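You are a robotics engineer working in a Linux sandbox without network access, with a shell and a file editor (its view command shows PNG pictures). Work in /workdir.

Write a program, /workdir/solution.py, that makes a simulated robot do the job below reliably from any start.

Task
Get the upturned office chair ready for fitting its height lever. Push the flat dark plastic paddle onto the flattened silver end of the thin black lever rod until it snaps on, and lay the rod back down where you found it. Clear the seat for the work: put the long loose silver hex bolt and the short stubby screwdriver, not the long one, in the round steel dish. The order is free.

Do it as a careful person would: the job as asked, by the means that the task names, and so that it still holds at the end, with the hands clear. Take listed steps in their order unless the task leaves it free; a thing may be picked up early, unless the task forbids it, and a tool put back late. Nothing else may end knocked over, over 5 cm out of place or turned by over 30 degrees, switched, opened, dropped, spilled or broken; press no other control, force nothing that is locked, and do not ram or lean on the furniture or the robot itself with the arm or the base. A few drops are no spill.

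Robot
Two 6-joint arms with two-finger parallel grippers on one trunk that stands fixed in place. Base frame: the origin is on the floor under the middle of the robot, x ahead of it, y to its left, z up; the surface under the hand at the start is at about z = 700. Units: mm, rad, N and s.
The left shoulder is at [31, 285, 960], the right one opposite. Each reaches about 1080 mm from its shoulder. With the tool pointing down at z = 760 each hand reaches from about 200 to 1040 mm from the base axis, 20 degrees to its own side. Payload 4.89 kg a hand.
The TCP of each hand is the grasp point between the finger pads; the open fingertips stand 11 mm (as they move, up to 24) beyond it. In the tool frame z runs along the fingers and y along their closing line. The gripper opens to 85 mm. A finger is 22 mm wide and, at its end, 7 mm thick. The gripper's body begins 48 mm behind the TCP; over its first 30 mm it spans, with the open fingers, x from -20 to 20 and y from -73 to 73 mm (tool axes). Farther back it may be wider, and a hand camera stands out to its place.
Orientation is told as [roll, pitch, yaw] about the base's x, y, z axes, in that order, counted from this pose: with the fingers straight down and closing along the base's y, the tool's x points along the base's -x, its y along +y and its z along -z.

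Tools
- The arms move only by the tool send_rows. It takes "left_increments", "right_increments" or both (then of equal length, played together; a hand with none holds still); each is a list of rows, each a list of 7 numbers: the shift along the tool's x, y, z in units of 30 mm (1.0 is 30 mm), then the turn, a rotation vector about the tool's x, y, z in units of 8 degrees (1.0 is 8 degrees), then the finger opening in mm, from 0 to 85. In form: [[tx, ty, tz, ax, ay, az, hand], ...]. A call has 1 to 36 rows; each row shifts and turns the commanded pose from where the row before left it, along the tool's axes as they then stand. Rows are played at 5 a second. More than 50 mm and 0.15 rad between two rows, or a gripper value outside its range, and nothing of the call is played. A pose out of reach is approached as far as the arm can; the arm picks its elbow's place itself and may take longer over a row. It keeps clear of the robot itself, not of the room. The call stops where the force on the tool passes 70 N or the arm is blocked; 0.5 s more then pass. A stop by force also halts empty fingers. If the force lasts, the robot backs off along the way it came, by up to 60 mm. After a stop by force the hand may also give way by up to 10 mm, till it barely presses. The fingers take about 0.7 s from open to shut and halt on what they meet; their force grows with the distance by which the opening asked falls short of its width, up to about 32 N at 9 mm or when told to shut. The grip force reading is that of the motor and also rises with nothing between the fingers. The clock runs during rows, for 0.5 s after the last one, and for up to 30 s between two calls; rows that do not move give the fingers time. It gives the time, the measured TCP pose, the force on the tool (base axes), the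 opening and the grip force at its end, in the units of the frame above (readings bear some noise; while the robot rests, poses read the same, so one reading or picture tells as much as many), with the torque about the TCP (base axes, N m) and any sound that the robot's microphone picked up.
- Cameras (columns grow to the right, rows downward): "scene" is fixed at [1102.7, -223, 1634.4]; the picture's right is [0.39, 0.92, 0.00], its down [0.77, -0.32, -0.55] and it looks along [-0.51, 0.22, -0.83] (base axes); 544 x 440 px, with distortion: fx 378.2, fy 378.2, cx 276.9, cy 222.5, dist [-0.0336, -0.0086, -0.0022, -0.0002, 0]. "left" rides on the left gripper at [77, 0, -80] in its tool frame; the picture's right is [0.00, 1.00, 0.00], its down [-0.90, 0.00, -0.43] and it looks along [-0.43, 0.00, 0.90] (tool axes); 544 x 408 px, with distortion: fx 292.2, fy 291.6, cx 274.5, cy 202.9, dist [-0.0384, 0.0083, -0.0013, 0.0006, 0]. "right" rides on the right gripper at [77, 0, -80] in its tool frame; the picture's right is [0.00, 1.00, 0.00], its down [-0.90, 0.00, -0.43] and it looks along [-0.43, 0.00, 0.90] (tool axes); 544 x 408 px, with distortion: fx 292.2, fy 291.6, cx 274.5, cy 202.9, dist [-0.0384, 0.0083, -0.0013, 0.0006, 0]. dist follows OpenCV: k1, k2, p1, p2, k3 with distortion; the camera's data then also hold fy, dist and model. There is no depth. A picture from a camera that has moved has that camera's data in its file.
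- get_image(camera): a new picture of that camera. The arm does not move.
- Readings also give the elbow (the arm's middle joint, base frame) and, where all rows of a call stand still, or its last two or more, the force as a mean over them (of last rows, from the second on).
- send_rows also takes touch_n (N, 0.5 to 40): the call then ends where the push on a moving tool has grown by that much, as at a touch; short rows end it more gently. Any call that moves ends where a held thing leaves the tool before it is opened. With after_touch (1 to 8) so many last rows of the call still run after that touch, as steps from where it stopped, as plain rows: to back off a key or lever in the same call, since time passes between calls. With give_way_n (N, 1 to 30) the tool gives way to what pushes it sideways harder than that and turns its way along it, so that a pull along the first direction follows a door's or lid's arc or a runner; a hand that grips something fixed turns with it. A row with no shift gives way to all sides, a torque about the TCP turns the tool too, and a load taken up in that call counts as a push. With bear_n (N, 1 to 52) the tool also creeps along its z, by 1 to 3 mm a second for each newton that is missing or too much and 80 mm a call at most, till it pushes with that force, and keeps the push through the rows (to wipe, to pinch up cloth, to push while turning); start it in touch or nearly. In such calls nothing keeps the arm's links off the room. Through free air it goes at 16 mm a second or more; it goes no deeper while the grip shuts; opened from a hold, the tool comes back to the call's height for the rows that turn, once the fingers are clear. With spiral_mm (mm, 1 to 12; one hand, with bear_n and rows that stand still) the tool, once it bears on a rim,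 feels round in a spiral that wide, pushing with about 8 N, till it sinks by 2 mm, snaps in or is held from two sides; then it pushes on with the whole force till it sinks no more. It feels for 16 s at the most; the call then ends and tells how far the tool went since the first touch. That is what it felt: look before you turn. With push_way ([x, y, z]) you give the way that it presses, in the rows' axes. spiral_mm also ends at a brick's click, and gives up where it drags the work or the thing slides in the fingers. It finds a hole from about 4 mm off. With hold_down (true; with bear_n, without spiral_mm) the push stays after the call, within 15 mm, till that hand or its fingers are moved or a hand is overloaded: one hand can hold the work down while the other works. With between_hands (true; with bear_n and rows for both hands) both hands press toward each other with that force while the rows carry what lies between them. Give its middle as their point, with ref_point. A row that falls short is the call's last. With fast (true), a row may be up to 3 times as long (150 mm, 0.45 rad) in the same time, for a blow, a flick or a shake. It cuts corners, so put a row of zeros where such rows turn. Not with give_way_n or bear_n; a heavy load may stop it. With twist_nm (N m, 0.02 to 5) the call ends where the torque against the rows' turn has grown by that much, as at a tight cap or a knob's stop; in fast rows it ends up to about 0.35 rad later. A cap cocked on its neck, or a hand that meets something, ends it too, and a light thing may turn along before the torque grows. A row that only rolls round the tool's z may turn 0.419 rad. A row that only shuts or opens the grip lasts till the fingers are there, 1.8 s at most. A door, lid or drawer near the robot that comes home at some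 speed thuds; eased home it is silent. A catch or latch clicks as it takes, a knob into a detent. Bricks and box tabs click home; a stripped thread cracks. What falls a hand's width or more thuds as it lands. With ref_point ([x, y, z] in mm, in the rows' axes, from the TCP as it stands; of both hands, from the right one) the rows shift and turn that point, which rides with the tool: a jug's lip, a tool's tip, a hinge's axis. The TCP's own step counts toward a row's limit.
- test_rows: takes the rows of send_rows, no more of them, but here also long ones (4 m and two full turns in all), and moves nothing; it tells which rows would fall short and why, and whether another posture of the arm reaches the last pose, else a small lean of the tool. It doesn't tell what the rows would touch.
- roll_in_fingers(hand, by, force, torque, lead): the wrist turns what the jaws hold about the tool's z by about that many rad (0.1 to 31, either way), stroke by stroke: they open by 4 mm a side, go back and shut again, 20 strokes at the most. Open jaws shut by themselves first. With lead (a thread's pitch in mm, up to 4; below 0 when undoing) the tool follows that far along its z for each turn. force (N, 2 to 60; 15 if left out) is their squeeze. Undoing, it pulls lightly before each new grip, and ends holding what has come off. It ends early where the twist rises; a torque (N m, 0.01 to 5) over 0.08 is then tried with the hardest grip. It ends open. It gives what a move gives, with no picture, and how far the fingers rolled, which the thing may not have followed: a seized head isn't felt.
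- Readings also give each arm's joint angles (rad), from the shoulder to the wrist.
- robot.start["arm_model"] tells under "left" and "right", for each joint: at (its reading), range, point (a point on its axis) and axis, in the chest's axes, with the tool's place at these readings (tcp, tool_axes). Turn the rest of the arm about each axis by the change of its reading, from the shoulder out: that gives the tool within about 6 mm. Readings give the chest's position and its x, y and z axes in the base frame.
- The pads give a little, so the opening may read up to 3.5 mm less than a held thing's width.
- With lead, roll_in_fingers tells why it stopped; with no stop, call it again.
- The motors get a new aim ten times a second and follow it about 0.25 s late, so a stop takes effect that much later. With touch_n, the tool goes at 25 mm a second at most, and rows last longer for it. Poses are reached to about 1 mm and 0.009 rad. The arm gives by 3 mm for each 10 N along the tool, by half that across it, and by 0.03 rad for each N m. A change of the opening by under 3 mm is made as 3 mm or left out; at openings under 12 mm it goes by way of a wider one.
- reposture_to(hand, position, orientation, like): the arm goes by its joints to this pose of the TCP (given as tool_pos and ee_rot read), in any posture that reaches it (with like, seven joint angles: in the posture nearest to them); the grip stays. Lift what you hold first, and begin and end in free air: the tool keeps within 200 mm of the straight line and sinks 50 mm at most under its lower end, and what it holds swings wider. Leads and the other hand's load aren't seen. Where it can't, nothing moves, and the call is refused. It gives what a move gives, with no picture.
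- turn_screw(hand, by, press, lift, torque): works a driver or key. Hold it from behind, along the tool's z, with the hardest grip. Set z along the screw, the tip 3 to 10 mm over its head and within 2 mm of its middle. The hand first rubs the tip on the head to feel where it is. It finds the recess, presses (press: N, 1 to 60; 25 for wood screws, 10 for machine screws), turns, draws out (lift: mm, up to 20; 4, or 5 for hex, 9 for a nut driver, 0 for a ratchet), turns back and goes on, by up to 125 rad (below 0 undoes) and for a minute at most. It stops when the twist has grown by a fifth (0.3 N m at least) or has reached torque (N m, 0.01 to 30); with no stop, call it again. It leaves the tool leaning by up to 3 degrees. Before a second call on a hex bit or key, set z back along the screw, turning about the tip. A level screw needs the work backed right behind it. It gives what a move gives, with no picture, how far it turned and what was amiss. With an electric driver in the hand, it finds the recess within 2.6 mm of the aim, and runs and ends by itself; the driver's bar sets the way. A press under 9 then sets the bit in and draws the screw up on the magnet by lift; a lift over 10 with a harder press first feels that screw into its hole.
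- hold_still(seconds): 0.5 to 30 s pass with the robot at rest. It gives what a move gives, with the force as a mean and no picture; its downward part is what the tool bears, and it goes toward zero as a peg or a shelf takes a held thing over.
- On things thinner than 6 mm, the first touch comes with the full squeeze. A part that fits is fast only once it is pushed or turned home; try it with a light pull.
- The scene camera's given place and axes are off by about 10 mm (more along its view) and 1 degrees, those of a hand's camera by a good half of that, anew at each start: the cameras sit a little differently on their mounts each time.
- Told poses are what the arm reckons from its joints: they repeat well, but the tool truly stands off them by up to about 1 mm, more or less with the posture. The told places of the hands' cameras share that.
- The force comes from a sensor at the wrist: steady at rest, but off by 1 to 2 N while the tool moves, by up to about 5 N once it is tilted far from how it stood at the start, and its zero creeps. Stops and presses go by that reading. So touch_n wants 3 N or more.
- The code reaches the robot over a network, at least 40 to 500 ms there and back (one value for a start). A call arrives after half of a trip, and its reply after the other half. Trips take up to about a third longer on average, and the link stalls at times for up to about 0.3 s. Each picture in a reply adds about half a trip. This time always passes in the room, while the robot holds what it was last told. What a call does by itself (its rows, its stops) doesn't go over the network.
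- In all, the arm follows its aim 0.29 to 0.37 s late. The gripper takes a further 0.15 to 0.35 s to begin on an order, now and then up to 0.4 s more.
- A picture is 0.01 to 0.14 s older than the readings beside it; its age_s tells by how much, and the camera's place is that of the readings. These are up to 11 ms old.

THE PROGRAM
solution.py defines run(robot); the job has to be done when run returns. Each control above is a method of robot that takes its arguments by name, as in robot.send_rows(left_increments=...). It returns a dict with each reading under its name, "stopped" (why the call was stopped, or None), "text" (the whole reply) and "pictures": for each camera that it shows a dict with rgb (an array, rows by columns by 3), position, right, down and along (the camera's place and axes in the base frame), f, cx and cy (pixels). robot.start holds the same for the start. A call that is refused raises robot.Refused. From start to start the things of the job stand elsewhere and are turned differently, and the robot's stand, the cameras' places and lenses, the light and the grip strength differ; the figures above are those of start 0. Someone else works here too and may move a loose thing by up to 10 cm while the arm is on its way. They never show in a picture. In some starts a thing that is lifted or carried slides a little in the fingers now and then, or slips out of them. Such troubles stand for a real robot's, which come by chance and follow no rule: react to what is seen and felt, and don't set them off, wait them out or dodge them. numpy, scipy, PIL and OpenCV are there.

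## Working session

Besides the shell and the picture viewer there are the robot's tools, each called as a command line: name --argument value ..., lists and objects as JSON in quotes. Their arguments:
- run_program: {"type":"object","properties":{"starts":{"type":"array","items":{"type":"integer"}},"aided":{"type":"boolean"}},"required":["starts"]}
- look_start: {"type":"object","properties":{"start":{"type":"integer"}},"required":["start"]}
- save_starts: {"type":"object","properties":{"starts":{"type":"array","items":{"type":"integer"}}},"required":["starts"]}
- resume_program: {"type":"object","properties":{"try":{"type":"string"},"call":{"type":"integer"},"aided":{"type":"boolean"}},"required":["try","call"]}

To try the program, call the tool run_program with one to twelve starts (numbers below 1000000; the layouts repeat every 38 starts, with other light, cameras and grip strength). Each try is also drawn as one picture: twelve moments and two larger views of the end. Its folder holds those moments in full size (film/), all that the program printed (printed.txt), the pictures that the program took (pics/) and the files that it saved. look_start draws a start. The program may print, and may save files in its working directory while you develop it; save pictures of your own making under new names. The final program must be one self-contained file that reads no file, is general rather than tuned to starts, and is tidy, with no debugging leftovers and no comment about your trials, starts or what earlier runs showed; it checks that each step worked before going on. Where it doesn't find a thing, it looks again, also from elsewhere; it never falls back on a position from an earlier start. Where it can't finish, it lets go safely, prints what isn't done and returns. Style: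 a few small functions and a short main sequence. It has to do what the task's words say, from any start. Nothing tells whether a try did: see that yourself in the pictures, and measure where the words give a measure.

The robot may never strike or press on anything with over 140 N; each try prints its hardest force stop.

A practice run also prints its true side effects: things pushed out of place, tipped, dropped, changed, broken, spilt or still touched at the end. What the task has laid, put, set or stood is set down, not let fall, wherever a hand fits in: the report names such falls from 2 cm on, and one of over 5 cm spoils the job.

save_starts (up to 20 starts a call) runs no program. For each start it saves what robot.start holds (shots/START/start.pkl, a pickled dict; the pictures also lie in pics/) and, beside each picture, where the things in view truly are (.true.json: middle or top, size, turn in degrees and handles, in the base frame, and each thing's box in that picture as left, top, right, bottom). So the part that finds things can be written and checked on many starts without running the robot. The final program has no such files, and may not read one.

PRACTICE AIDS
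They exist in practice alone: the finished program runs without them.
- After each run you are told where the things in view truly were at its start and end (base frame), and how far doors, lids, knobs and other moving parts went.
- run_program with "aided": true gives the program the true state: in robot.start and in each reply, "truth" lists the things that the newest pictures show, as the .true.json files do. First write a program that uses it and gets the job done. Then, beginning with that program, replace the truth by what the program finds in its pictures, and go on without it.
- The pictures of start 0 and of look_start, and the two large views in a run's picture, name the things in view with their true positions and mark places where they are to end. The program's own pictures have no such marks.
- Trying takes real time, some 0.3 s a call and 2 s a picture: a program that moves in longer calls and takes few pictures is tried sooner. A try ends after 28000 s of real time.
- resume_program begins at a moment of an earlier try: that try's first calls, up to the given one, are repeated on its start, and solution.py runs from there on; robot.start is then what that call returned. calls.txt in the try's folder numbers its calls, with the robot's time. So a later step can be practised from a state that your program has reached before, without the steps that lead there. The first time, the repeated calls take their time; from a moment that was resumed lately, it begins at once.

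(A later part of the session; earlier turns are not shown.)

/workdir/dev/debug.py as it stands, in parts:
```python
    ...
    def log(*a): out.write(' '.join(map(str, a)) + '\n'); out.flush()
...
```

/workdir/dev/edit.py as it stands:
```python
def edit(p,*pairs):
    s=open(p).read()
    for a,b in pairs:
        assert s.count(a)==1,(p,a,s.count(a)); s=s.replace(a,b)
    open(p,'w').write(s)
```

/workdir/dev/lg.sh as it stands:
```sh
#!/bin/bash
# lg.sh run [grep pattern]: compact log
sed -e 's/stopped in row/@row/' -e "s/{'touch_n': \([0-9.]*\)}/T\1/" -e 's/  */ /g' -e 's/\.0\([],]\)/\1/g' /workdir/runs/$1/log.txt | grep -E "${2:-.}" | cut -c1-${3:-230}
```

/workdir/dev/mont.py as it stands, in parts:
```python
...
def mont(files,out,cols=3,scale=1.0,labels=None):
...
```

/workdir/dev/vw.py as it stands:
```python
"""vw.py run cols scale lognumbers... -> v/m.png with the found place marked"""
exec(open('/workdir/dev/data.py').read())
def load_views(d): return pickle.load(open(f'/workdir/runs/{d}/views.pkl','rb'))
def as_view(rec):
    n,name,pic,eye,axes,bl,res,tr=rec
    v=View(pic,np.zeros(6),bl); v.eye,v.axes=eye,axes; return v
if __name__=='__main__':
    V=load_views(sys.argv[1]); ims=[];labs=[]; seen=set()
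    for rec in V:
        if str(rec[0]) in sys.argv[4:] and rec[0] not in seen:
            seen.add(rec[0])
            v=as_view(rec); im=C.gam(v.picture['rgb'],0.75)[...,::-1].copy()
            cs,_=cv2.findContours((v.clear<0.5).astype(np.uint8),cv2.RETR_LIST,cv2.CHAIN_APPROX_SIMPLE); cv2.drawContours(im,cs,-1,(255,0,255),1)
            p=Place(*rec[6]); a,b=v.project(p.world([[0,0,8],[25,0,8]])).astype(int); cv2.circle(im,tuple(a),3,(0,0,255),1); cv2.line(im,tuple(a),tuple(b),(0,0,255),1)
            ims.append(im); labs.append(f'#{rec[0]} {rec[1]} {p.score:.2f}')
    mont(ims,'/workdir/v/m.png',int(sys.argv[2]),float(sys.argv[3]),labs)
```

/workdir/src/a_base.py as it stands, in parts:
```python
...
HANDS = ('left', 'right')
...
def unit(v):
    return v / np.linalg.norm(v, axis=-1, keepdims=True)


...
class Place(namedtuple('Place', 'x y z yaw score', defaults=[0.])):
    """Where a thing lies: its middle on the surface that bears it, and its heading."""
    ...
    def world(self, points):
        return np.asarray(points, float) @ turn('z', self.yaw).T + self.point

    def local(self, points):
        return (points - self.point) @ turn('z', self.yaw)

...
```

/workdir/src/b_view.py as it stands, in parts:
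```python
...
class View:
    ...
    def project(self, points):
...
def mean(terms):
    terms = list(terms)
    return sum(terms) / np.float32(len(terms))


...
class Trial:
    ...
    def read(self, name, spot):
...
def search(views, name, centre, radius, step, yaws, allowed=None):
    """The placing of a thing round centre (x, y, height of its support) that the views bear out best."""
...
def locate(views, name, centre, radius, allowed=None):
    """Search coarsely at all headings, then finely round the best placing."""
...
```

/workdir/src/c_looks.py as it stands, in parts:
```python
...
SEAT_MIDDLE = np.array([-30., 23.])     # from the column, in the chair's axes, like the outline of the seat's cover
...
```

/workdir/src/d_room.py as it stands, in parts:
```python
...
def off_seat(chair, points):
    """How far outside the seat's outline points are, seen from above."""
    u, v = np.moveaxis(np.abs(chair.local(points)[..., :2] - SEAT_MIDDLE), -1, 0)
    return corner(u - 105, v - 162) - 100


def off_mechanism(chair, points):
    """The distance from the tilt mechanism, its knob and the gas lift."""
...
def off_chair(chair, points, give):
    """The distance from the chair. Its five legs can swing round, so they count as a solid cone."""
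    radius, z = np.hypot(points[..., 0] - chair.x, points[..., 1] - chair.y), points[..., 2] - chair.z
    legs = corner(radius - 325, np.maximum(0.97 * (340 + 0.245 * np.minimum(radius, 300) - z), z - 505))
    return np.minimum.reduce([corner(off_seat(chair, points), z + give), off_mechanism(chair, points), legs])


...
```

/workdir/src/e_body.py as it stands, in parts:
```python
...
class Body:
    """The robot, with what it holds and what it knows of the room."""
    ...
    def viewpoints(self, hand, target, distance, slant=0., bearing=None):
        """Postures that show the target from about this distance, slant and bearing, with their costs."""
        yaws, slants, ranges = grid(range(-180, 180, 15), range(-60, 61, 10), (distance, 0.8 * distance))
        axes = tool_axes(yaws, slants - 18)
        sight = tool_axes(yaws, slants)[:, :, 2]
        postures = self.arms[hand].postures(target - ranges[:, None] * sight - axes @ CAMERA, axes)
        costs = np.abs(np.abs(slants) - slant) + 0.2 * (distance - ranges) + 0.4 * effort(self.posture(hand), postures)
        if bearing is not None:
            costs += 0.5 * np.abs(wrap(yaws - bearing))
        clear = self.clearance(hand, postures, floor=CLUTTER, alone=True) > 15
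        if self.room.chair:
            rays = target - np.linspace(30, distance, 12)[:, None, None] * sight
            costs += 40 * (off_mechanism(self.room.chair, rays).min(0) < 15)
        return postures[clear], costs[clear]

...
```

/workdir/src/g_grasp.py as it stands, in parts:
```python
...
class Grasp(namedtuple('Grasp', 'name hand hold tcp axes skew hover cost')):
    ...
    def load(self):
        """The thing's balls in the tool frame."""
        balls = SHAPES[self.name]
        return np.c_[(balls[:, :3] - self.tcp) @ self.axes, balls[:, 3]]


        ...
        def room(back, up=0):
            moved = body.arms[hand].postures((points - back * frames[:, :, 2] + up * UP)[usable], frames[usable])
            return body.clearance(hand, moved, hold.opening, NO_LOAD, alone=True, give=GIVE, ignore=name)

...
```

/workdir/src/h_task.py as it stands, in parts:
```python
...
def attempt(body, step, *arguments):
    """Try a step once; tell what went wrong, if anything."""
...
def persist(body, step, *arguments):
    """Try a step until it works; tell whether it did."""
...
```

```bash
cd /workdir; dev/lg.sh 030_start140 'sight bolt|PICK|PRINT' 150 | head -50
```

```text
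 #26 sight bolt r280 (972.8,-406.3,770 y145.8 s0.58) true [927, 47, 709] y-152.0 tilt0
 #26 sight bolt r280 (1078.5,52,770 y-31.6 s0.67) true [927, 47, 709] y-152.0 tilt0
 #35 sight bolt r260 (1021.6,-133.1,770 y-25.7 s0.46) true [927, 47, 709] y-152.0 tilt0
 #38 sight bolt r260 (1077.8,51.8,770 y-30.6 s0.65) true [927, 47, 709] y-152.0 tilt0
 #41 sight bolt r260 (1063.5,-346.4,770 y113.0 s0.50) true [927, 47, 709] y-152.0 tilt0
 #45 sight bolt r260 (1153.8,-16.5,770 y35.5 s0.47) true [927, 47, 709] y-152.0 tilt0
 #49 sight bolt r260 (659.1,-394,700 y-65.3 s0.65) true [927, 47, 709] y-152.0 tilt0
 #52 sight bolt r260 (776.3,241.7,700 y163.4 s0.44) true [927, 47, 709] y-152.0 tilt0
 #55 sight bolt r260 (672.7,-407.3,700 y107.3 s0.60) true [927, 47, 709] y-152.0 tilt0
 #57 sight bolt r260 (927.7,43.8,700 y30.0 s0.75) true [927, 47, 709] y-152.0 tilt0
 #61 sight bolt r130 (920.9,42.4,700 y27.1 s0.65) true [927, 47, 709] y-152.0 tilt0
 #65 sight bolt r130 (917.4,39.9,700 y28.0 s0.48) true [927, 47, 709] y-152.0 tilt0
 #67 sight bolt r260 (928.3,41.6,700 y27.7 s0.86) true [927, 47, 709] y-152.0 tilt0
 #71 sight bolt r130 (919.8,41.1,700 y26.1 s0.64) true [927, 47, 709] y-152.0 tilt0
 #75 sight bolt r130 (919.1,41.6,700 y28.6 s0.51) true [927, 47, 709] y-152.0 tilt0
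 #77 sight bolt r260 (421.4,40.8,700 y136.4 s0.39) true [927, 47, 709] y-152.0 tilt0
 #79 sight bolt r260 (474.6,-471.8,700 y-102.0 s0.37) true [927, 47, 709] y-152.0 tilt0
 #82 sight bolt r260 (734,308.2,714 y23.1 s0.51) true [927, 47, 709] y-152.0 tilt0
 #84 sight bolt r260 (1154.4,-12.4,770 y23.6 s0.51) true [927, 47, 709] y-152.0 tilt0
 #86 sight bolt r260 (1268.6,-175.7,770 y-19.0 s0.60) true [927, 47, 709] y-152.0 tilt0
 #89 sight bolt r260 (1063.7,-346.6,770 y115.3 s0.50) true [927, 47, 709] y-152.0 tilt0
 #93 sight bolt r260 (1275.3,-78.5,770 y-15.4 s0.56) true [927, 47, 709] y-152.0 tilt0
 #97 sight bolt r260 (661.6,-384.4,700 y-56.7 s0.49) true [927, 47, 709] y-152.0 tilt0
 #100 sight bolt r260 (436.3,84.6,700 y72.0 s0.33) true [927, 47, 709] y-152.0 tilt0
 #103 sight bolt r260 (676.7,-405,700 y105.0 s0.59) true [927, 47, 709] y-152.0 tilt0
 #105 sight bolt r260 (926.6,44.8,700 y32.8 s0.71) true [927, 47, 709] y-152.0 tilt0
 #109 sight bolt r130 (922.5,43.6,700 y26.9 s0.66) true [927, 47, 709] y-152.0 tilt0
 #113 sight bolt r130 (917.7,40.3,700 y29.2 s0.49) true [927, 47, 709] y-152.0 tilt0
 #116 sight bolt r260 (934.2,46.1,700 y-153.2 s0.80) true [927, 47, 709] y-152.0 tilt0
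 #120 sight bolt r130 (924.7,45.6,700 y29.0 s0.67) true [927, 47, 709] y-152.0 tilt0
 #124 sight bolt r130 (926.8,44.9,700 y22.5 s0.67) true [927, 47, 709] y-152.0 tilt0
 #128 sight bolt r130 (927.3,47.1,700 y-154.0 s0.68) true [927, 47, 709] y-152.0 tilt0
 #132 sight bolt r130 (926.6,46.3,700 y27.2 s0.67) true [927, 47, 709] y-152.0 tilt0
 #135 sight bolt r260 (410.8,-316,700 y-128.3 s0.42) true [927, 47, 709] y-152.0 tilt0
 #137 sight bolt r260 (385.9,-385.7,700 y-45.3 s0.53) true [927, 47, 709] y-152.0 tilt0
 #140 sight bolt r260 (806.7,350.3,714 y117.3 s0.63) true [927, 47, 709] y-152.0 tilt0
PRINT Trouble: the bolt is not to be seen.
 #146 sight bolt r260 (1022.8,-134.4,770 y-32.0 s0.52) true [927, 47, 709] y-152.0 tilt0
 #148 sight bolt r260 (1078.9,51.3,770 y-30.0 s0.66) true [927, 47, 709] y-152.0 tilt0
 #151 sight bolt r260 (1064.5,-346.7,770 y114.4 s0.51) true [927, 47, 709] y-152.0 tilt0
 #155 sight bolt r260 (1281.2,-81,770 y-11.7 s0.53) true [927, 47, 709] y-152.0 tilt0
 #159 sight bolt r260 (657.5,-392.3,700 y-63.7 s0.65) true [927, 47, 709] y-152.0 tilt0
 #162 sight bolt r260 (547.7,205.8,700 y75.0 s0.40) true [927, 47, 709] y-152.0 tilt0
 #165 sight bolt r260 (672.8,-406.8,700 y107.4 s0.59) true [927, 47, 709] y-152.0 tilt0
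 #167 sight bolt r260 (918.9,40,700 y26.8 s0.74) true [927, 47, 709] y-152.0 tilt0
 #171 sight bolt r130 (923,44,700 y25.5 s0.68) true [927, 47, 709] y-152.0 tilt0
 #175 sight bolt r130 (915.4,39,700 y27.0 s0.50) true [927, 47, 709] y-152.0 tilt0
 #177 sight bolt r260 (926.5,42.1,700 y25.0 s0.83) true [927, 47, 709] y-152.0 tilt0
 #181 sight bolt r130 (919.5,41.2,700 y26.9 s0.66) true [927, 47, 709] y-152.0 tilt0
 #185 sight bolt r130 (917.5,39.2,700 y26.9 s0.51) true [927, 47, 709] y-152.0 tilt0
```

```bash
cd /workdir; python3 dev/vw.py 030_start140 3 1.0 57 60 61 64 65 67 && echo ok
```

```text
ok
```

View /workdir/v/m.png

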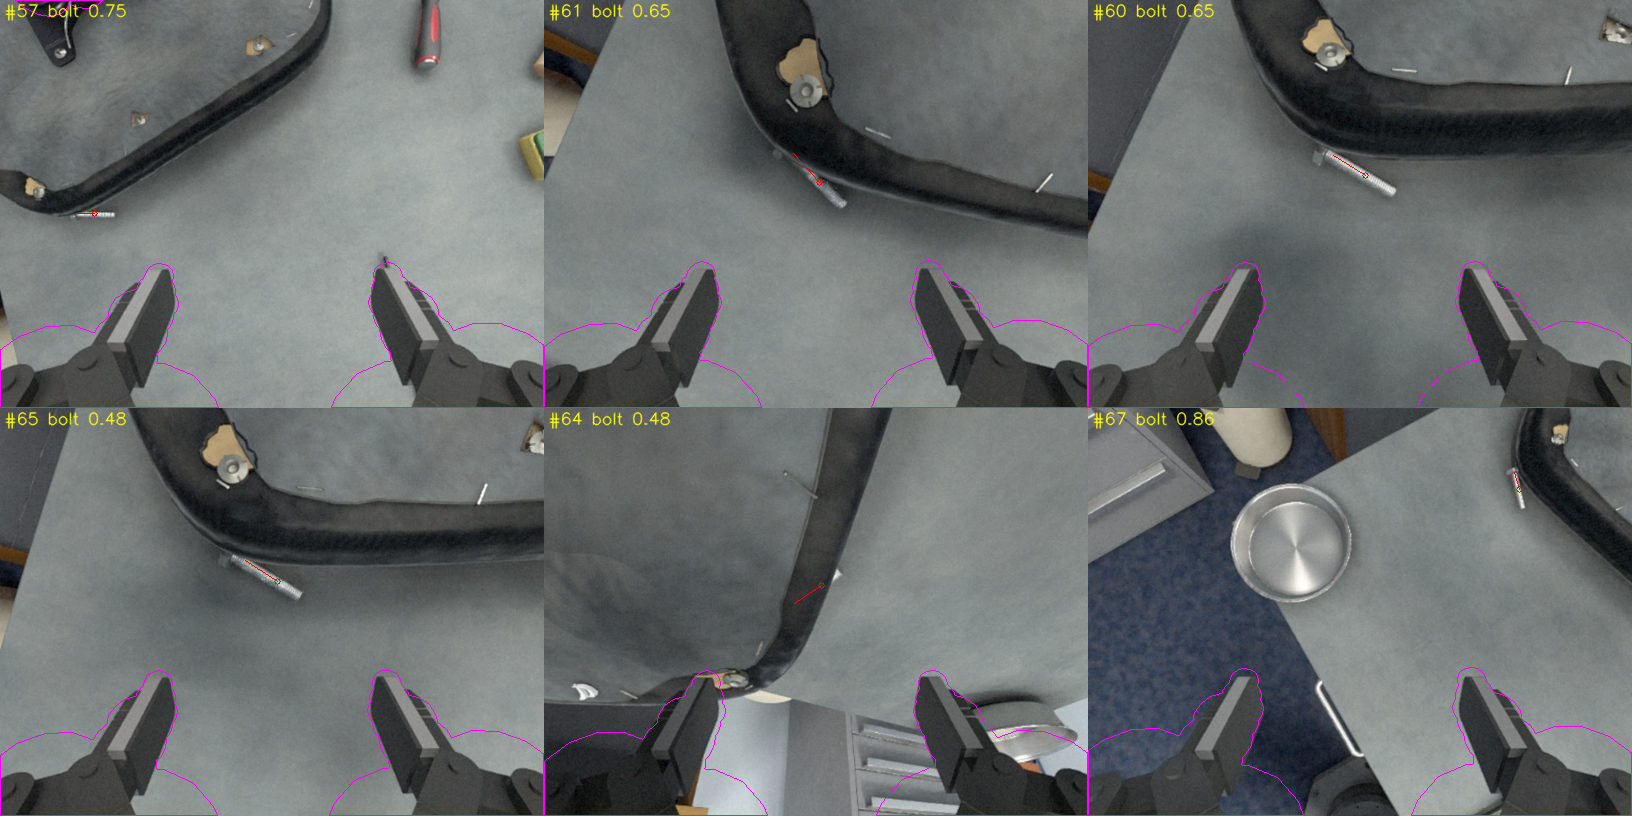

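```bash
cd /workdir; cat dev/data.py | head -40; cat dev/build.sh; cat dev/edit.py; cat > dev/t51.py <<'E'
exec(open('/workdir/dev/vw.py').read().split("if __name__")[0])
V=load_views('030_start140')
by={}
for r in V:
    if r[1]=='bolt': by[r[0]]=r
for pair in ((60,),(61,),(65,),(60,65),(70,),(71,),(74,),(75,),(119,),(120,),(123,),(124,),(127,),(128,),(131,),(132,)):
    vs=[as_view(by[n]) for n in pair]
    p=locate(vs,'bolt',[927,47,700],40)
    q=search(vs,'bolt',[927,47,700],6,0.5,np.linspace(-160,-144,9))
    d=unit(vs[0].eye-[927,47,700])
    print(pair,np.round(p,2),np.round(q,2),np.round(d,2))
E
python3 dev/t51.py
```

```text
exec(open('/workdir/dev/env.py').read())
np.set_printoptions(precision=2,suppress=True,linewidth=200)
RUNS=sorted(glob.glob('/workdir/runs/01[12]_start*'))
def load_run(d):
    log,mount=pickle.load(open(d+'/views.pkl','rb'))
    key=lambda p:tuple(np.round(np.array(p['position'],float),0))
    who={key(json.load(open(f))):f.split('_')[-1][:-5] for f in glob.glob(d+'/pics/*.json') if 'true' not in f}
    out=[]
    for tag,pic,bl in log:
        h=who[key(pic)]
        v=View(pic,mount.get(h,np.zeros(6)),bl); v.tag=tag; v.hand=h; v.raw=View(pic,np.zeros(6),bl)
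        out.append(v)
    return int(d.split('start')[-1]),out
NAMES={'bolt':'hex bolt','stubby':'stubby screwdriver','dish':'steel parts dish','rod':'height lever rod','paddle':'lever paddle'}
def true_place(s,n):
    o,R=C.bench(s); a=np.degrees(np.arctan2(R[1,0],R[0,0]))
    if n=='paddle': return Place(*(o+R@[55,-176,700]),a)
    if n=='rod': return Place(*(o+[0,0,700]),a)
    t=C.things(s)[NAMES[n]]
    return Place(*t['centre'][:2],700. if n=='dish' else 770.,t['yaw'])
def patch(v,pl,h,hu,hv,res):
    u,w=np.meshgrid(np.arange(-hu,hu,res),np.arange(-hv,hv,res))
    m=v.project(pl.world(np.stack([u,w,0*u+h],-1))).astype(np.float32)
    return C.gam(cv2.remap(v.picture['rgb'],m,None,cv2.INTER_CUBIC),0.7)[...,::-1].copy()
#!/bin/bash
cd /workdir; if [ "$1" = dbg ]; then cat src/*.py $2 dev/debug.py > solution.py; else cat src/*.py > solution.py; fi; python3 -m py_compile solution.py; rm -rf __pycache__; wc -l solution.py
def edit(p,*pairs):
    s=open(p).read()
    for a,b in pairs:
        assert s.count(a)==1,(p,a,s.count(a)); s=s.replace(a,b)
    open(p,'w').write(s)
(60,) [926.89  44.65 700.    26.4    0.79] [ 927.09   45.    700.   -152.      0.75] [-0.28  0.15  0.95]
(61,) [915.7   39.78 700.    27.63   0.64] [ 923.69   44.21  700.   -149.41    0.56] [ 0.03 -0.03  1.  ]
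(65,) [925.54  44.18 700.    30.78   0.79] [ 926.5    45.5   700.   -152.      0.69] [-0.16  0.05  0.99]
(60, 65) [925.51  43.98 700.    30.14   0.78] [ 926.76   45.19  700.   -151.71    0.71] [-0.28  0.15  0.95]
(70,) [924.85  45.34 700.    28.5    0.78] [ 928.72   45.    700.   -152.      0.74] [-0.27  0.13  0.95]
(71,) [915.46  38.5  700.    29.29   0.64] [ 925.19   47.    700.   -144.      0.56] [ 0.03 -0.04  1.  ]
(74,) [902.18  13.47 700.    77.85   0.3 ] [ 930.04   46.04  700.   -157.85    0.26] [-0.19 -0.66  0.73]
(75,) [923.13  43.93 700.    29.01   0.73] [ 927.61   45.94  700.   -150.87    0.69] [-0.17  0.04  0.99]
(119,) [925.6   45.74 700.    27.24   0.84] [ 928.71   46.86  700.   -149.64    0.78] [-0.33  0.33  0.88]
(120,) [916.47  43.21 700.    32.47   0.7 ] [ 925.56   47.81  700.   -154.      0.63] [0.03 0.02 1.  ]
(123,) [927.91  45.65 700.    28.94   0.86] [ 928.23   45.66  700.   -148.2     0.81] [-0.04  0.63  0.77]
(124,) [916.05  41.86 700.    33.67   0.68] [ 925.5   48.5  700.  -148.     0.6] [0.12 0.1  0.99]
(127,) [927.24  46.15 700.    30.56   0.72] [ 928.62   47.15  700.   -152.39    0.67] [-0.35 -0.08  0.93]
(128,) [917.32  43.   700.    20.74   0.72] [ 927.33   47.15  700.   -153.53    0.7 ] [-0.02  0.02  1.  ]
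(131,) [ 926.26   44.45  700.   -148.25    0.82] [ 926.16   44.47  700.   -148.67    0.81] [-0.02  0.64  0.77]
(132,) [917.33  42.39 700.    34.42   0.67] [ 925.04   46.89  700.   -146.74    0.56] [0.13 0.11 0.99]
```

```bash
cd /workdir; python3 - <<'E'
exec(open('dev/edit.py').read())
edit('src/e_body.py',("            costs += 40 * (off_mechanism(self.room.chair, rays).min(0) < 15)\n","            costs += 3 * np.maximum(25 - off_chair(self.room.chair, rays, 0).min(0), 0)\n"))
E
cat > dev/only_bolt.py <<'E'


def run(robot):
    body = Body(robot)
    persist(body, survey)
    for _ in range(5):
        if attempt(body, into_dish, 'bolt') is None:
            break
    for hand in HANDS:
        attempt(body, Body.park, hand)
E
dev/build.sh dbg dev/only_bolt.py
```

```text
1558 solution.py
```

resume_program --try "029_start140" --call 204 --aided true

```text
start 140: the program ran to its end; ended at 923 s after 175 calls; force stops 0; side effects: none; picture: runs/031_start140/film.png
truly, at the start (base frame, mm): height lever rod middle [468.0, -8.0, 708.0], turned -135.0 degrees; hex bolt middle [1026.0, -40.0, 779.0], turned -102.0 degrees; steel parts dish middle [763.0, 322.0, 721.0], turned 42.0 degrees; stubby screwdriver middle [980.0, -403.0, 786.0], turned -33.0 degrees; worn castor middle [755.0, -293.0, 1229.0], turned -135.0 degrees; worn castor wheel middle [753.0, -296.0, 1245.0], turned to -0.0 degrees (shut 0.0, open 360.0); gas lift column middle [1042.0, -243.0, 1090.0], slid to 69.2 (shut 0.0, open 100.0); five-star base middle [1042.0, -243.0, 1168.0], turned to -0.0 degrees (shut 0.0, open 360.0); cross-head screwdriver middle [678.0, -457.0, 711.0], turned -67.0 degrees; third castor wheel middle [905.0, -4.0, 1245.0],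 turned to -0.0 degrees (shut 0.0, open 360.0); castor middle [907.0, -1.0, 1229.0], turned -135.0 degrees; near right plate screw middle [929.0, -288.0, 767.0], turned -120.0 degrees; castor middle [986.0, -528.0, 1229.0], turned -135.0 degrees; first castor wheel middle [983.0, -531.0, 1245.0], turned to -0.0 degrees (shut 0.0, open 360.0); gas lift socket middle [1056.0, -217.0, 849.0], turned to -0.0 degrees (shut 0.0, open 12.0); sponge middle [414.0, -357.0, 716.0]
truly, at the end (base frame, mm): height lever rod middle [464.0, -4.0, 708.0], turned -135.0 degrees; hex bolt middle [942.0, 44.0, 709.0], turned -145.0 degrees; steel parts dish middle [763.0, 322.0, 721.0], turned 42.0 degrees; stubby screwdriver middle [980.0, -403.0, 786.0], turned -33.0 degrees; spray bottle trigger middle [161.0, -608.0, 925.0], turned to -0.0 degrees (shut 0.0, open 20.0); worn castor wheel middle [753.0, -296.0, 1245.0], turned to -0.0 degrees (shut 0.0, open 360.0); worn castor middle [755.0, -293.0, 1229.0], turned -135.0 degrees
truly, parts that move: worn castor wheel turns from 0 (shut) to 360 (open) degrees: -0 at the start, -0 to -0 on the way, -0 at the end; gas lift column slides from 0 (shut) to 100 (open) mm: 69.2 at the start, 69.2 to 69.4 on the way, 69.4 at the end; five-star base turns from 0 (shut) to 360 (open) degrees: -0 at the start, -0 to -0 on the way, -0 at the end; third castor wheel turns from 0 (shut) to 360 (open) degrees: -0 at the start, -0 to -0 on the way, -0 at the end; first castor wheel turns from 0 (shut) to 360 (open) degrees: -0 at the start, -0 to -0 on the way, 0 at the end; gas lift socket turns from 0 (shut) to 12 (open) degrees: -0 at the start, -0 to -0 on the way, -0 at the end; spray bottle trigger turns from 0 (shut) to 20 (open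) degrees: -0 at the start, -0 to -0 on the way, -0 at the end; tool drawer slides from 0 (shut) to 330 (open) mm: 0 at the start, 0 to 0 on the way, 0 at the end
```

```bash
cd /workdir; dev/lg.sh 031_start140 'r130|PICK|PRINT|gap|RAKE|SET' 190 | head -70
```

```text
 #33 sight dish r130 (764.9,323.3,700 y0.0 s0.74) true [763, 322, 721] y42.0 tilt0
 #43 sight bolt r130 (981.6,34.8,770 y156.1 s0.52) true [927, 47, 709] y-152.0 tilt0
 #67 sight bolt r130 (926.8,45,700 y21.7 s0.85) true [927, 47, 709] y-152.0 tilt0
#67 PICK bolt left tilt10 roll0 sk-36 (-25, 8.5, 17, 42.8, 0, 45.0) hv90 c144
 #72 t742 left 9r T6.0 [900.3 38. 741.7] F [-0.3 -0.6 -1.7] gap 43.2 0.3 @row 4 (left hand): TOUCH
PRINT Trouble: the bolt does not let the fingers by.
 #78 sight dish r130 (764.6,322.9,700 y0.0 s0.79) true [763, 322, 721] y42.0 tilt0
 #82 sight bolt r130 (925.8,45.2,700 y27.0 s0.81) true [927, 47, 709] y-152.0 tilt0
#82 PICK bolt left tilt10 roll0 sk-36 (-25, 8.5, 17, 42.8, 0, 55.23618237944686) hv90 c166
 #86 t766 left 5r T6.0 [895.6 34.4 766.7] F [-0.2 0.4 -1.2] gap 43.5 0.1 @row 5 (left hand): TOUCH
PRINT Trouble: the bolt does not let the fingers by.
 #92 sight dish r130 (764.3,322.3,700 y0.0 s0.79) true [763, 322, 721] y42.0 tilt0
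 #96 sight bolt r130 (925.9,45.8,700 y26.2 s0.81) true [927, 47, 709] y-152.0 tilt0
#96 PICK bolt left tilt10 roll0 sk-36 (-25, 8.5, 17, 42.8, 0, 53.320916036028294) hv90 c161
 #99 t790 left 5r T6.0 [896.7 36. 761.5] F [-0.4 0.6 -0.6] gap 43.2 0.0 @row 5 (left hand): TOUCH
PRINT Trouble: the bolt does not let the fingers by.
 #105 sight dish r130 (764.5,323.1,700 y0.0 s0.78) true [763, 322, 721] y42.0 tilt0
 #109 sight bolt r130 (926.6,45.7,700 y26.5 s0.80) true [927, 47, 709] y-152.0 tilt0
#109 PICK bolt left tilt5 roll0 sk-48 (-25, 8.5, 17, 46.4, 0, 46.01614811248615) hv90 c163
 #114 t819 left 3r [903.9 35.2 727.5] F [-0.3 0.1 -1.5] gap 0.0 18.4 
PRINT Trouble: the bolt does not sit between the fingers.
 #120 sight dish r130 (761.5,322.6,700 y0.0 s0.76) true [763, 322, 721] y42.0 tilt0
 #124 sight bolt r130 (927.3,32.9,700 y34.7 s0.63) true [942, 44, 709] y-145.0 tilt0
 #128 sight bolt r130 (930.8,37.6,700 y25.5 s0.70) true [942, 44, 709] y-145.0 tilt0
 #133 sight rod r130 (464.6,-5,700 y-45.3 s0.94) true [464, -4, 708] y-135.0 tilt93
 #158 sight paddle r130 (372.3,95.2,700 y-48.6 s0.53) true [371, 91, 702] y-135.0 tilt93
 #160 sight paddle r130 (372.2,97,700 y-48.2 s0.56) true [371, 91, 702] y-135.0 tilt93
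 #162 sight paddle r130 (372.7,95,700 y-43.9 s0.51) true [371, 91, 702] y-135.0 tilt93
 #164 sight paddle r130 (372.2,96.4,700 y-47.7 s0.54) true [371, 91, 702] y-135.0 tilt93
PRINT Trouble: the paddle is not to be seen.
```

```bash
cd /workdir; grep -h '^chair' runs/031_start140/log.txt runs/029_start140/log.txt; cat > dev/t52.py <<'E'
exec(open('/workdir/dev/vw.py').read().split("if __name__")[0])
import re
run_=sys.argv[1]
V=load_views(run_)
m=re.search(r'^chair \(([-\d.]+),([-\d.]+),770 y([-\d.]+)',open(f'/workdir/runs/{run_}/log.txt').read(),re.M)
chair=Place(float(m[1]),float(m[2]),770.,float(m[3]))
t=np.linspace(0,2*np.pi,200)
pts=np.c_[100*np.cos(t)+105*np.sign(np.cos(t)),100*np.sin(t)+162*np.sign(np.sin(t))]+SEAT_MIDDLE
ims=[];labs=[];seen=set()
for rec in V:
    if str(rec[0]) in sys.argv[2:] and rec[0] not in seen:
        seen.add(rec[0]); v=as_view(rec); im=cv2.resize(C.gam(v.picture['rgb'],0.6)[...,::-1].copy(),None,fx=1.5,fy=1.5)
        for z,c in ((0,(0,255,0)),(-35,(0,0,255))):
            cv2.polylines(im,[(1.5*v.project(chair.world(np.c_[pts,np.full(200,z)]))).astype(np.int32)],True,c,1)
        ims.append(im); labs.append(str(rec[0]))
mont(ims,'/workdir/v/m.png',2,1.0,labs)
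E
python3 dev/t52.py 030_start140 57 60 61 120 && echo ok
```

```text
chair (1040.3,-244.0,770 y-29.8 s0.31) mounts [-4.9  1.7 -0.6] [-1.2 -3.1 -9.8]
chair (1039.5,-244.3,770 y-30.0 s0.30) mounts [-4.   2.1 -1.1] [-1.3 -2.8 -8.9]
ok
```

View /workdir/v/m.png

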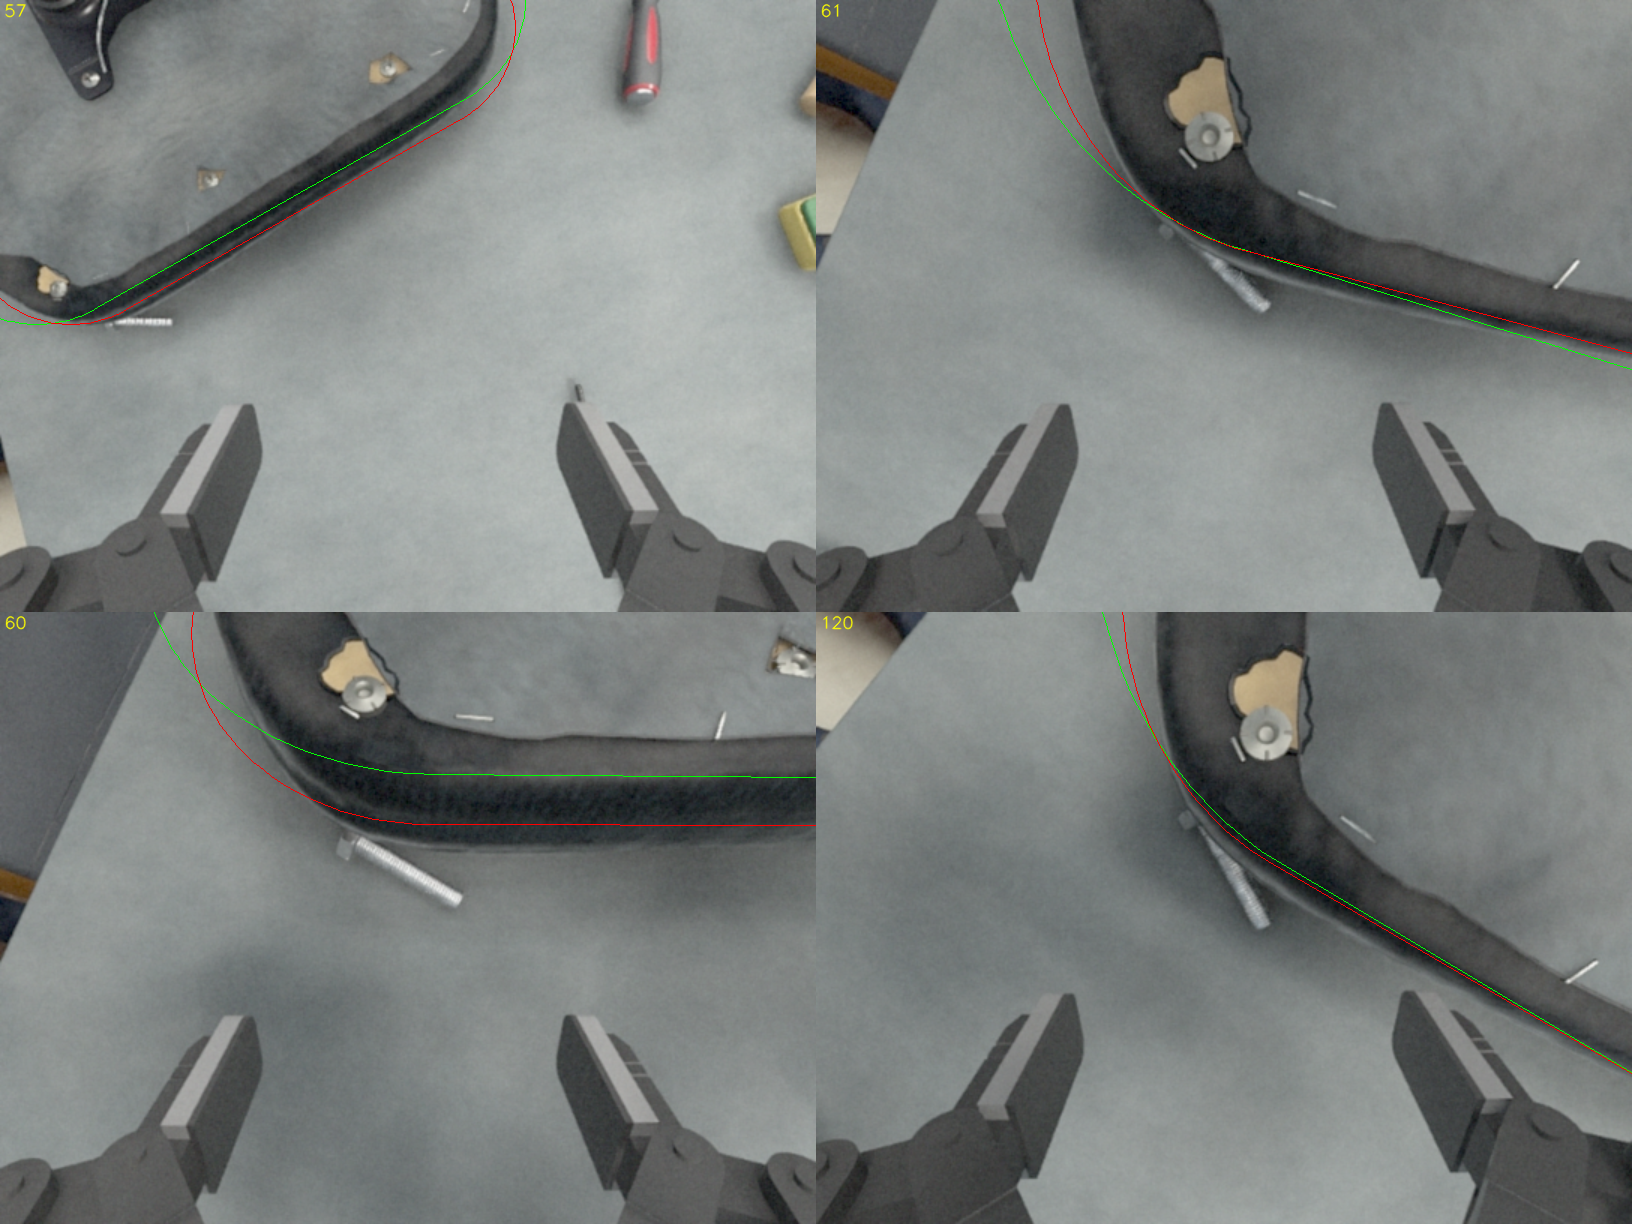

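```bash
cd /workdir; cat > dev/t53.py <<'E'
exec(open('/workdir/dev/vw.py').read().split("if __name__")[0])
import re,os
th=np.radians(np.arange(0,360,5)); rr=np.arange(170,360,1.)
rows=[]
for d in sorted(glob.glob('/workdir/runs/02[1679]_start*')):
    if not os.path.exists(d+'/views.pkl'): continue
    m=re.search(r'^chair \(([-\d.]+),([-\d.]+),770 y([-\d.]+)',open(d+'/log.txt').read(),re.M)
    chair=Place(float(m[1]),float(m[2]),770.,float(m[3]))
    seen=set()
    for rec in pickle.load(open(d+'/views.pkl','rb')):
        if rec[0] in seen: continue
        seen.add(rec[0]); v=as_view(rec)
        e=chair.local(v.eye)
        g=np.log(v.picture['rgb'].astype(np.float32).mean(-1)+6)
        P=np.stack([SEAT_MIDDLE[0]+np.outer(np.cos(th),rr),SEAT_MIDDLE[1]+np.outer(np.sin(th),rr),np.full((len(th),len(rr)),-35.)],-1)
        px=v.project(chair.world(P)).astype(np.float32)
        L=cv2.remap(g,px,None,cv2.INTER_LINEAR); ok=cv2.remap(v.clear,px,None,cv2.INTER_NEAREST)>0
        for i in range(len(th)):
            r0=np.interp(0,[-1,1],[0,0])
            o=off_seat(chair,chair.world(P[i])); j0=np.argmin(abs(o))
            a,b=j0-30,j0+30
            if a<0 or b+5>len(rr) or not ok[i,a:b].all(): continue
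            l=L[i,a:b]; lo,hi=l.min(),np.median(l[-8:])
            if hi-lo<0.7: continue
            k=np.nonzero(l<(lo+hi)/2+0.05)[0][-1]
            if k>52: continue
            p=P[i,a+k]; ray=e-p
            slope=(ray[0]*np.cos(th[i])+ray[1]*np.sin(th[i]))/ray[2]
            rows.append((i,rr[a+k]+0.5,slope,ray[2],rr[j0]))
rows=np.array(rows); np.save('/tmp/sil.npy',rows)
for i in range(len(th)):
    R=rows[rows[:,0]==i]
    s=f'{i*5:4d} n{len(R):4d} model {R[0,4] if len(R) else 0:.0f} '
    for lo,hi in ((-.4,-.2),(-.2,-.07),(-.07,.07),(.07,.2),(.2,.4),(.4,.7)):
        q=R[(R[:,2]>lo)&(R[:,2]<=hi)]
        s+=f' | {np.median(q[:,1]-q[:,4]):5.1f} ({len(q):3d})' if len(q)>2 else ' |            '
    print(s)
E
python3 dev/t53.py
```

```text
   0 n   1 model 205  |             |             |             |             |             |            
   5 n   3 model 206  |             |             |             |             |             |            
  10 n   1 model 208  |             |             |             |             |             |            
  15 n   2 model 212  |             |             |             |             |             |            
  20 n  11 model 218  |             |             |             |             |             |            
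  25 n   8 model 226  |             |             |             |             |             |            
  30 n  15 model 237  |             |             |             |             |             |            
  35 n  15 model 250  |             |             |             |             |             |            
  40 n  15 model 267  |             |             |             |             |             |            
  45 n   5 model 280  |             |             |             |             |             |            
  50 n   2 model 289  |             |             |             |             |             |            
  55 n   0 model 0  |             |             |             |             |             |            
  60 n   5 model 292  |             |             |             |             |             |            
  65 n   6 model 288  |             |             |             |             |             |            
  70 n  10 model 279  | -10.5 (  3) |             |             |             |             |            
  75 n  14 model 271  |  -6.5 (  3) |             |  -3.0 (  4) |             |             |            
  80 n  17 model 266  |             |  -1.5 (  4) |             |   3.5 (  3) |             |            
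  85 n  42 model 263  |  12.5 (  4) |   0.5 ( 23) |  -4.5 (  5) |             |  10.5 (  3) |            
  90 n  95 model 262  |  14.5 (  6) |  -0.5 ( 34) |  -3.5 (  5) |             |             |            
  95 n  84 model 263  |             |  -0.5 ( 21) |  -3.5 ( 11) |             |             |  10.5 (  3)
 100 n  45 model 266  |  -1.5 (  3) |  -4.5 ( 10) |  -3.5 (  8) |             |             |  11.5 (  3)
 105 n  68 model 271  |  -1.5 (  3) |  -4.5 ( 34) |  -7.0 ( 14) |  -2.5 (  3) |   6.0 (  4) |  12.5 (  3)
 110 n 119 model 279  |  -4.0 ( 24) |  -9.5 ( 40) | -12.5 ( 15) |             |  -5.5 (  3) |   4.5 (  7)
 115 n 181 model 288  | -10.5 ( 29) | -15.5 ( 40) | -16.0 ( 18) | -15.5 (  6) | -12.5 (  5) |  -1.0 (  8)
 120 n 228 model 292  | -11.5 ( 29) | -15.5 ( 43) | -15.5 ( 28) | -17.5 (  7) | -16.5 (  8) |  -6.5 ( 11)
 125 n 261 model 293  |  -7.5 ( 22) | -10.5 ( 57) | -13.5 ( 23) | -15.5 ( 13) | -13.5 ( 13) |  -6.5 ( 26)
 130 n 310 model 289  |  -4.5 ( 27) |  -5.5 ( 36) |  -7.5 ( 45) |  -6.0 ( 14) |  -8.0 ( 16) |   1.5 ( 51)
 135 n 375 model 280  |   3.5 ( 38) |  -0.5 ( 29) |   2.5 ( 57) |   1.5 ( 13) |   1.0 ( 22) |   8.5 ( 59)
 140 n 381 model 267  |  10.0 ( 46) |   3.5 ( 37) |   1.5 ( 27) |   4.5 ( 54) |   5.5 ( 26) |  12.5 ( 44)
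 145 n 367 model 250  |  14.5 ( 56) |  10.5 ( 32) |  17.5 ( 29) |   6.5 ( 30) |   9.5 ( 41) |  14.5 ( 35)
 150 n 378 model 237  |  13.5 ( 61) |   7.0 ( 32) |   4.5 ( 18) |   4.5 ( 20) |   5.5 ( 61) |   8.5 ( 36)
 155 n 369 model 226  |  12.5 ( 78) |   7.0 ( 20) |   4.0 ( 30) |   4.5 ( 17) |   3.5 ( 33) |   7.5 ( 57)
 160 n 332 model 218  |  11.5 ( 81) |   5.5 ( 20) |   3.5 ( 28) |   2.5 ( 11) |   2.0 ( 20) |   6.5 ( 56)
 165 n 338 model 212  |   9.5 ( 88) |   3.5 ( 16) |   1.5 ( 32) |   2.5 ( 16) |   3.5 ( 15) |   5.5 ( 53)
 170 n 326 model 208  |   7.5 ( 73) |   2.5 ( 15) |   1.5 ( 35) |   0.5 ( 20) |   1.5 ( 15) |   3.5 ( 41)
 175 n 303 model 206  |   5.5 ( 60) |   0.5 ( 18) |  -0.5 ( 27) |  -1.5 ( 15) |  -2.5 ( 22) |   1.5 ( 28)
 180 n 257 model 205  |   4.5 ( 42) |   0.5 ( 21) |  -1.5 ( 19) |  -3.0 (  6) |   0.0 ( 12) |   2.0 ( 16)
 185 n 264 model 206  |   2.5 ( 37) |  -1.5 ( 23) |  -2.5 ( 19) |  -3.0 (  8) |  -0.5 ( 20) |   4.5 ( 28)
 190 n 271 model 208  |   2.5 ( 44) |   0.5 ( 19) |  -2.5 ( 34) |  -2.5 (  9) |  -1.5 ( 18) |   3.5 ( 20)
 195 n 274 model 212  |   1.5 ( 31) |   0.5 ( 19) |  -3.5 ( 29) |  -2.5 ( 10) |  -2.0 ( 22) |   4.5 ( 16)
 200 n 275 model 218  |  -0.5 ( 32) |  -1.0 ( 22) |  -4.5 ( 27) |  -3.5 ( 13) |  -2.5 ( 16) |   5.5 ( 31)
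 205 n 251 model 226  |  -1.5 ( 27) |  -2.5 ( 17) |  -5.5 ( 21) |  -5.5 ( 17) |  -3.5 ( 19) |   4.5 ( 24)
 210 n 200 model 237  |  -3.0 ( 18) |  -5.0 ( 14) |  -7.5 ( 26) |  -8.5 ( 13) |  -5.5 ( 15) |   2.5 ( 13)
 215 n 179 model 250  |  -5.5 ( 17) |  -7.5 ( 25) | -10.5 ( 21) | -10.0 ( 16) |  -6.5 (  9) |   4.5 ( 17)
 220 n 167 model 267  | -10.5 ( 13) | -13.5 ( 27) | -16.5 ( 21) | -15.0 ( 14) |  -8.5 ( 13) |  -1.5 (  9)
 225 n 157 model 280  | -11.5 ( 12) | -16.5 ( 28) | -17.5 ( 21) | -16.5 (  9) | -12.5 ( 10) |  -4.5 (  9)
 230 n 150 model 289  | -13.5 ( 18) | -15.5 ( 39) | -18.5 ( 16) | -16.5 (  7) | -14.5 (  5) |  -7.5 (  9)
 235 n 165 model 293  | -13.5 ( 28) | -16.5 ( 37) | -18.5 (  8) | -18.0 (  8) | -16.5 (  6) | -11.5 ( 10)
 240 n 145 model 292  | -11.5 ( 35) | -16.5 ( 34) | -17.5 (  9) | -17.5 ( 10) |             | -14.5 (  7)
 245 n 186 model 288  |  -7.5 ( 79) | -15.5 ( 29) | -15.5 ( 11) | -15.5 ( 11) | -14.5 (  3) |            
 250 n 204 model 279  |  -0.5 ( 93) |  -8.5 ( 31) |  -8.5 ( 13) | -10.5 (  8) |  -9.5 (  3) | -10.0 (  4)
 255 n 198 model 271  |   5.5 ( 95) |  -4.5 ( 31) |  -4.5 ( 11) |  -5.5 (  9) |             |            
 260 n 185 model 266  |   8.5 ( 89) |  -1.5 ( 28) |  -1.5 ( 10) |  -3.5 (  4) |             |            
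 265 n 172 model 263  |   4.5 ( 49) |  -0.5 ( 29) |  -1.5 (  9) |             |             |            
 270 n 167 model 262  |   3.5 ( 28) |  -0.5 ( 31) |  -0.5 (  8) |             |             |            
 275 n 158 model 263  |   0.5 ( 45) |  -1.5 (  9) |  -2.5 (  8) |             |             |            
 280 n  26 model 266  |  -4.5 ( 15) |             |             |  -6.5 (  5) |             |            
 285 n   8 model 271  |             |             |             | -15.5 (  5) |             |            
 290 n  11 model 279  | -14.0 (  4) |             |             | -23.5 (  5) |             |            
 295 n  21 model 288  | -20.5 (  6) |             |             |             |             |            
 300 n  15 model 292  | -21.5 (  6) |             |             |             |             |            
 305 n  12 model 293  |             |             |             |             |             |            
 310 n  13 model 289  |             |             |             |             |             |            
 315 n  18 model 280  |             |             |             |             |             |            
 320 n   9 model 267  |             |  -0.5 (  3) |             |             |             |            
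 325 n  11 model 250  |             |   7.5 (  3) |             |             |             |            
 330 n  16 model 237  |             |  10.5 (  3) |             |             |             |            
 335 n  12 model 226  |             |  13.5 (  4) |             |             |             |            
 340 n   9 model 218  |  14.5 (  5) |             |             |             |             |            
 345 n   5 model 212  |             |             |             |             |             |            
 350 n   7 model 208  |  12.0 (  4) |             |             |             |             |            
 355 n   7 model 206  |  12.5 (  5) |             |             |             |             |            
```

```bash
cd /workdir; grep -h 'PICK' runs/02[1679]_start*/log.txt | awk '{print $3, $NF}' | sed 's/ c/ /' | sort -k1,1 -k2,2n | awk '{a[$1]=a[$1]" "$2} END{for(k in a) print k, a[k]}'; cat dev/fake.py | head -50; cat dev/mc4.py
```

```text
rod  1 1 2 3 3 3 3 3 3 3 3 3 3 3 3 3 3 3 3 3 3 3 3 4 4 4 4 4 4 4 4 4 5 5 6 6 6 6 6 8 9 9 9 9 9 9 9 12 15 15 15 15 15 15 15 15 16 16 18 19 19 19 19 20 20 20 21 21 23 23 25 25 25 26 57 57 66 71
stubby  10 12 12 12 13 13 13 14 14 15 15 15 16 16 16 16 16 16 17 17 17 17 17 17 17 17 18 19 20 21 25 27 30 30 33 33 35 36 37 38 40 42 46 46 48 54 55 55 57 77 93
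bolt  0 2 7 12 12 12 13 17 17 18 18 18 19 19 19 19 20 20 20 20 20 21 21 21 21 21 21 21 21 21 21 21 23 23 25 25 26 28 30 31 31 33 34 35 40 45 46 47 51 57 60 63 66 69 79 102 167 172
paddle  1 1 1 2 2 2 2 2 2 2 2 2 2 2 2 2 2 2 2 2 2 2 2 3 3 3 3 3 3 3 3 3 3 3 3 3 3 3 3 3 3 3 3 5 6 6 11 12 14 15 15 18 18 19 19 19 20 20 20 20 20 20 20 20 20 25 25 27 35 40 40 44 55 63 103 108 138 190
lever  2 3 3 34 54 60
exec(open('/workdir/dev/fakelib.py').read())
if __name__=='__main__':
    for s in map(int,sys.argv[1:]): simulate(s)
exec(open('/workdir/dev/fakelib.py').read())
name=sys.argv[2]; rng=np.random.default_rng(int(sys.argv[1])); res=[]
if len(sys.argv)>3: HOLDS[name]=HOLDS[name]+eval(sys.argv[3])
b,T=setup(140%38)
if name=='bolt':
    p=Place(927,47,700,-152); print('off_seat',off_seat(b.room.chair,p.world([[-29,0,0],[0,0,0],[29,0,0]]))); b.room.things['bolt']=p
    for g in grasps(b,'bolt',p)[:3]: print(desc(g),g.hold.along)
for s in range(38):
    b,T=setup(s); chair=b.room.chair
    for k in range(2):
        b.room.things=dict(T)
        while True:
            t=rng.uniform(0,1); q=T[name].point*(1-t)+T['dish'].point*t+np.r_[rng.normal(0,20,2),0]
            p=Place(q[0],q[1],700,rng.uniform(-180,180)); balls=placed(SHAPES[name],p); m=(off_seat(chair,balls[:,:3])-balls[:,3]).min()
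            if -8<m<15 and (off_dish(T['dish'],balls[:,:3])>balls[:,3]).all(): break
        b.room.things[name]=p
        gs=grasps(b,name,p); g=next((g for g in gs[:60] if berth(b,g)),None)
        res.append((s,m,g.cost if g else 999,g.hold.along if g else 0))
res=np.array(res); print(name,'none',np.mean(res[:,2]==999).round(2),'>120',np.mean(res[:,2]>120).round(2),'>80',np.mean(res[:,2]>80).round(2),Counter(res[:,3].tolist()))
```

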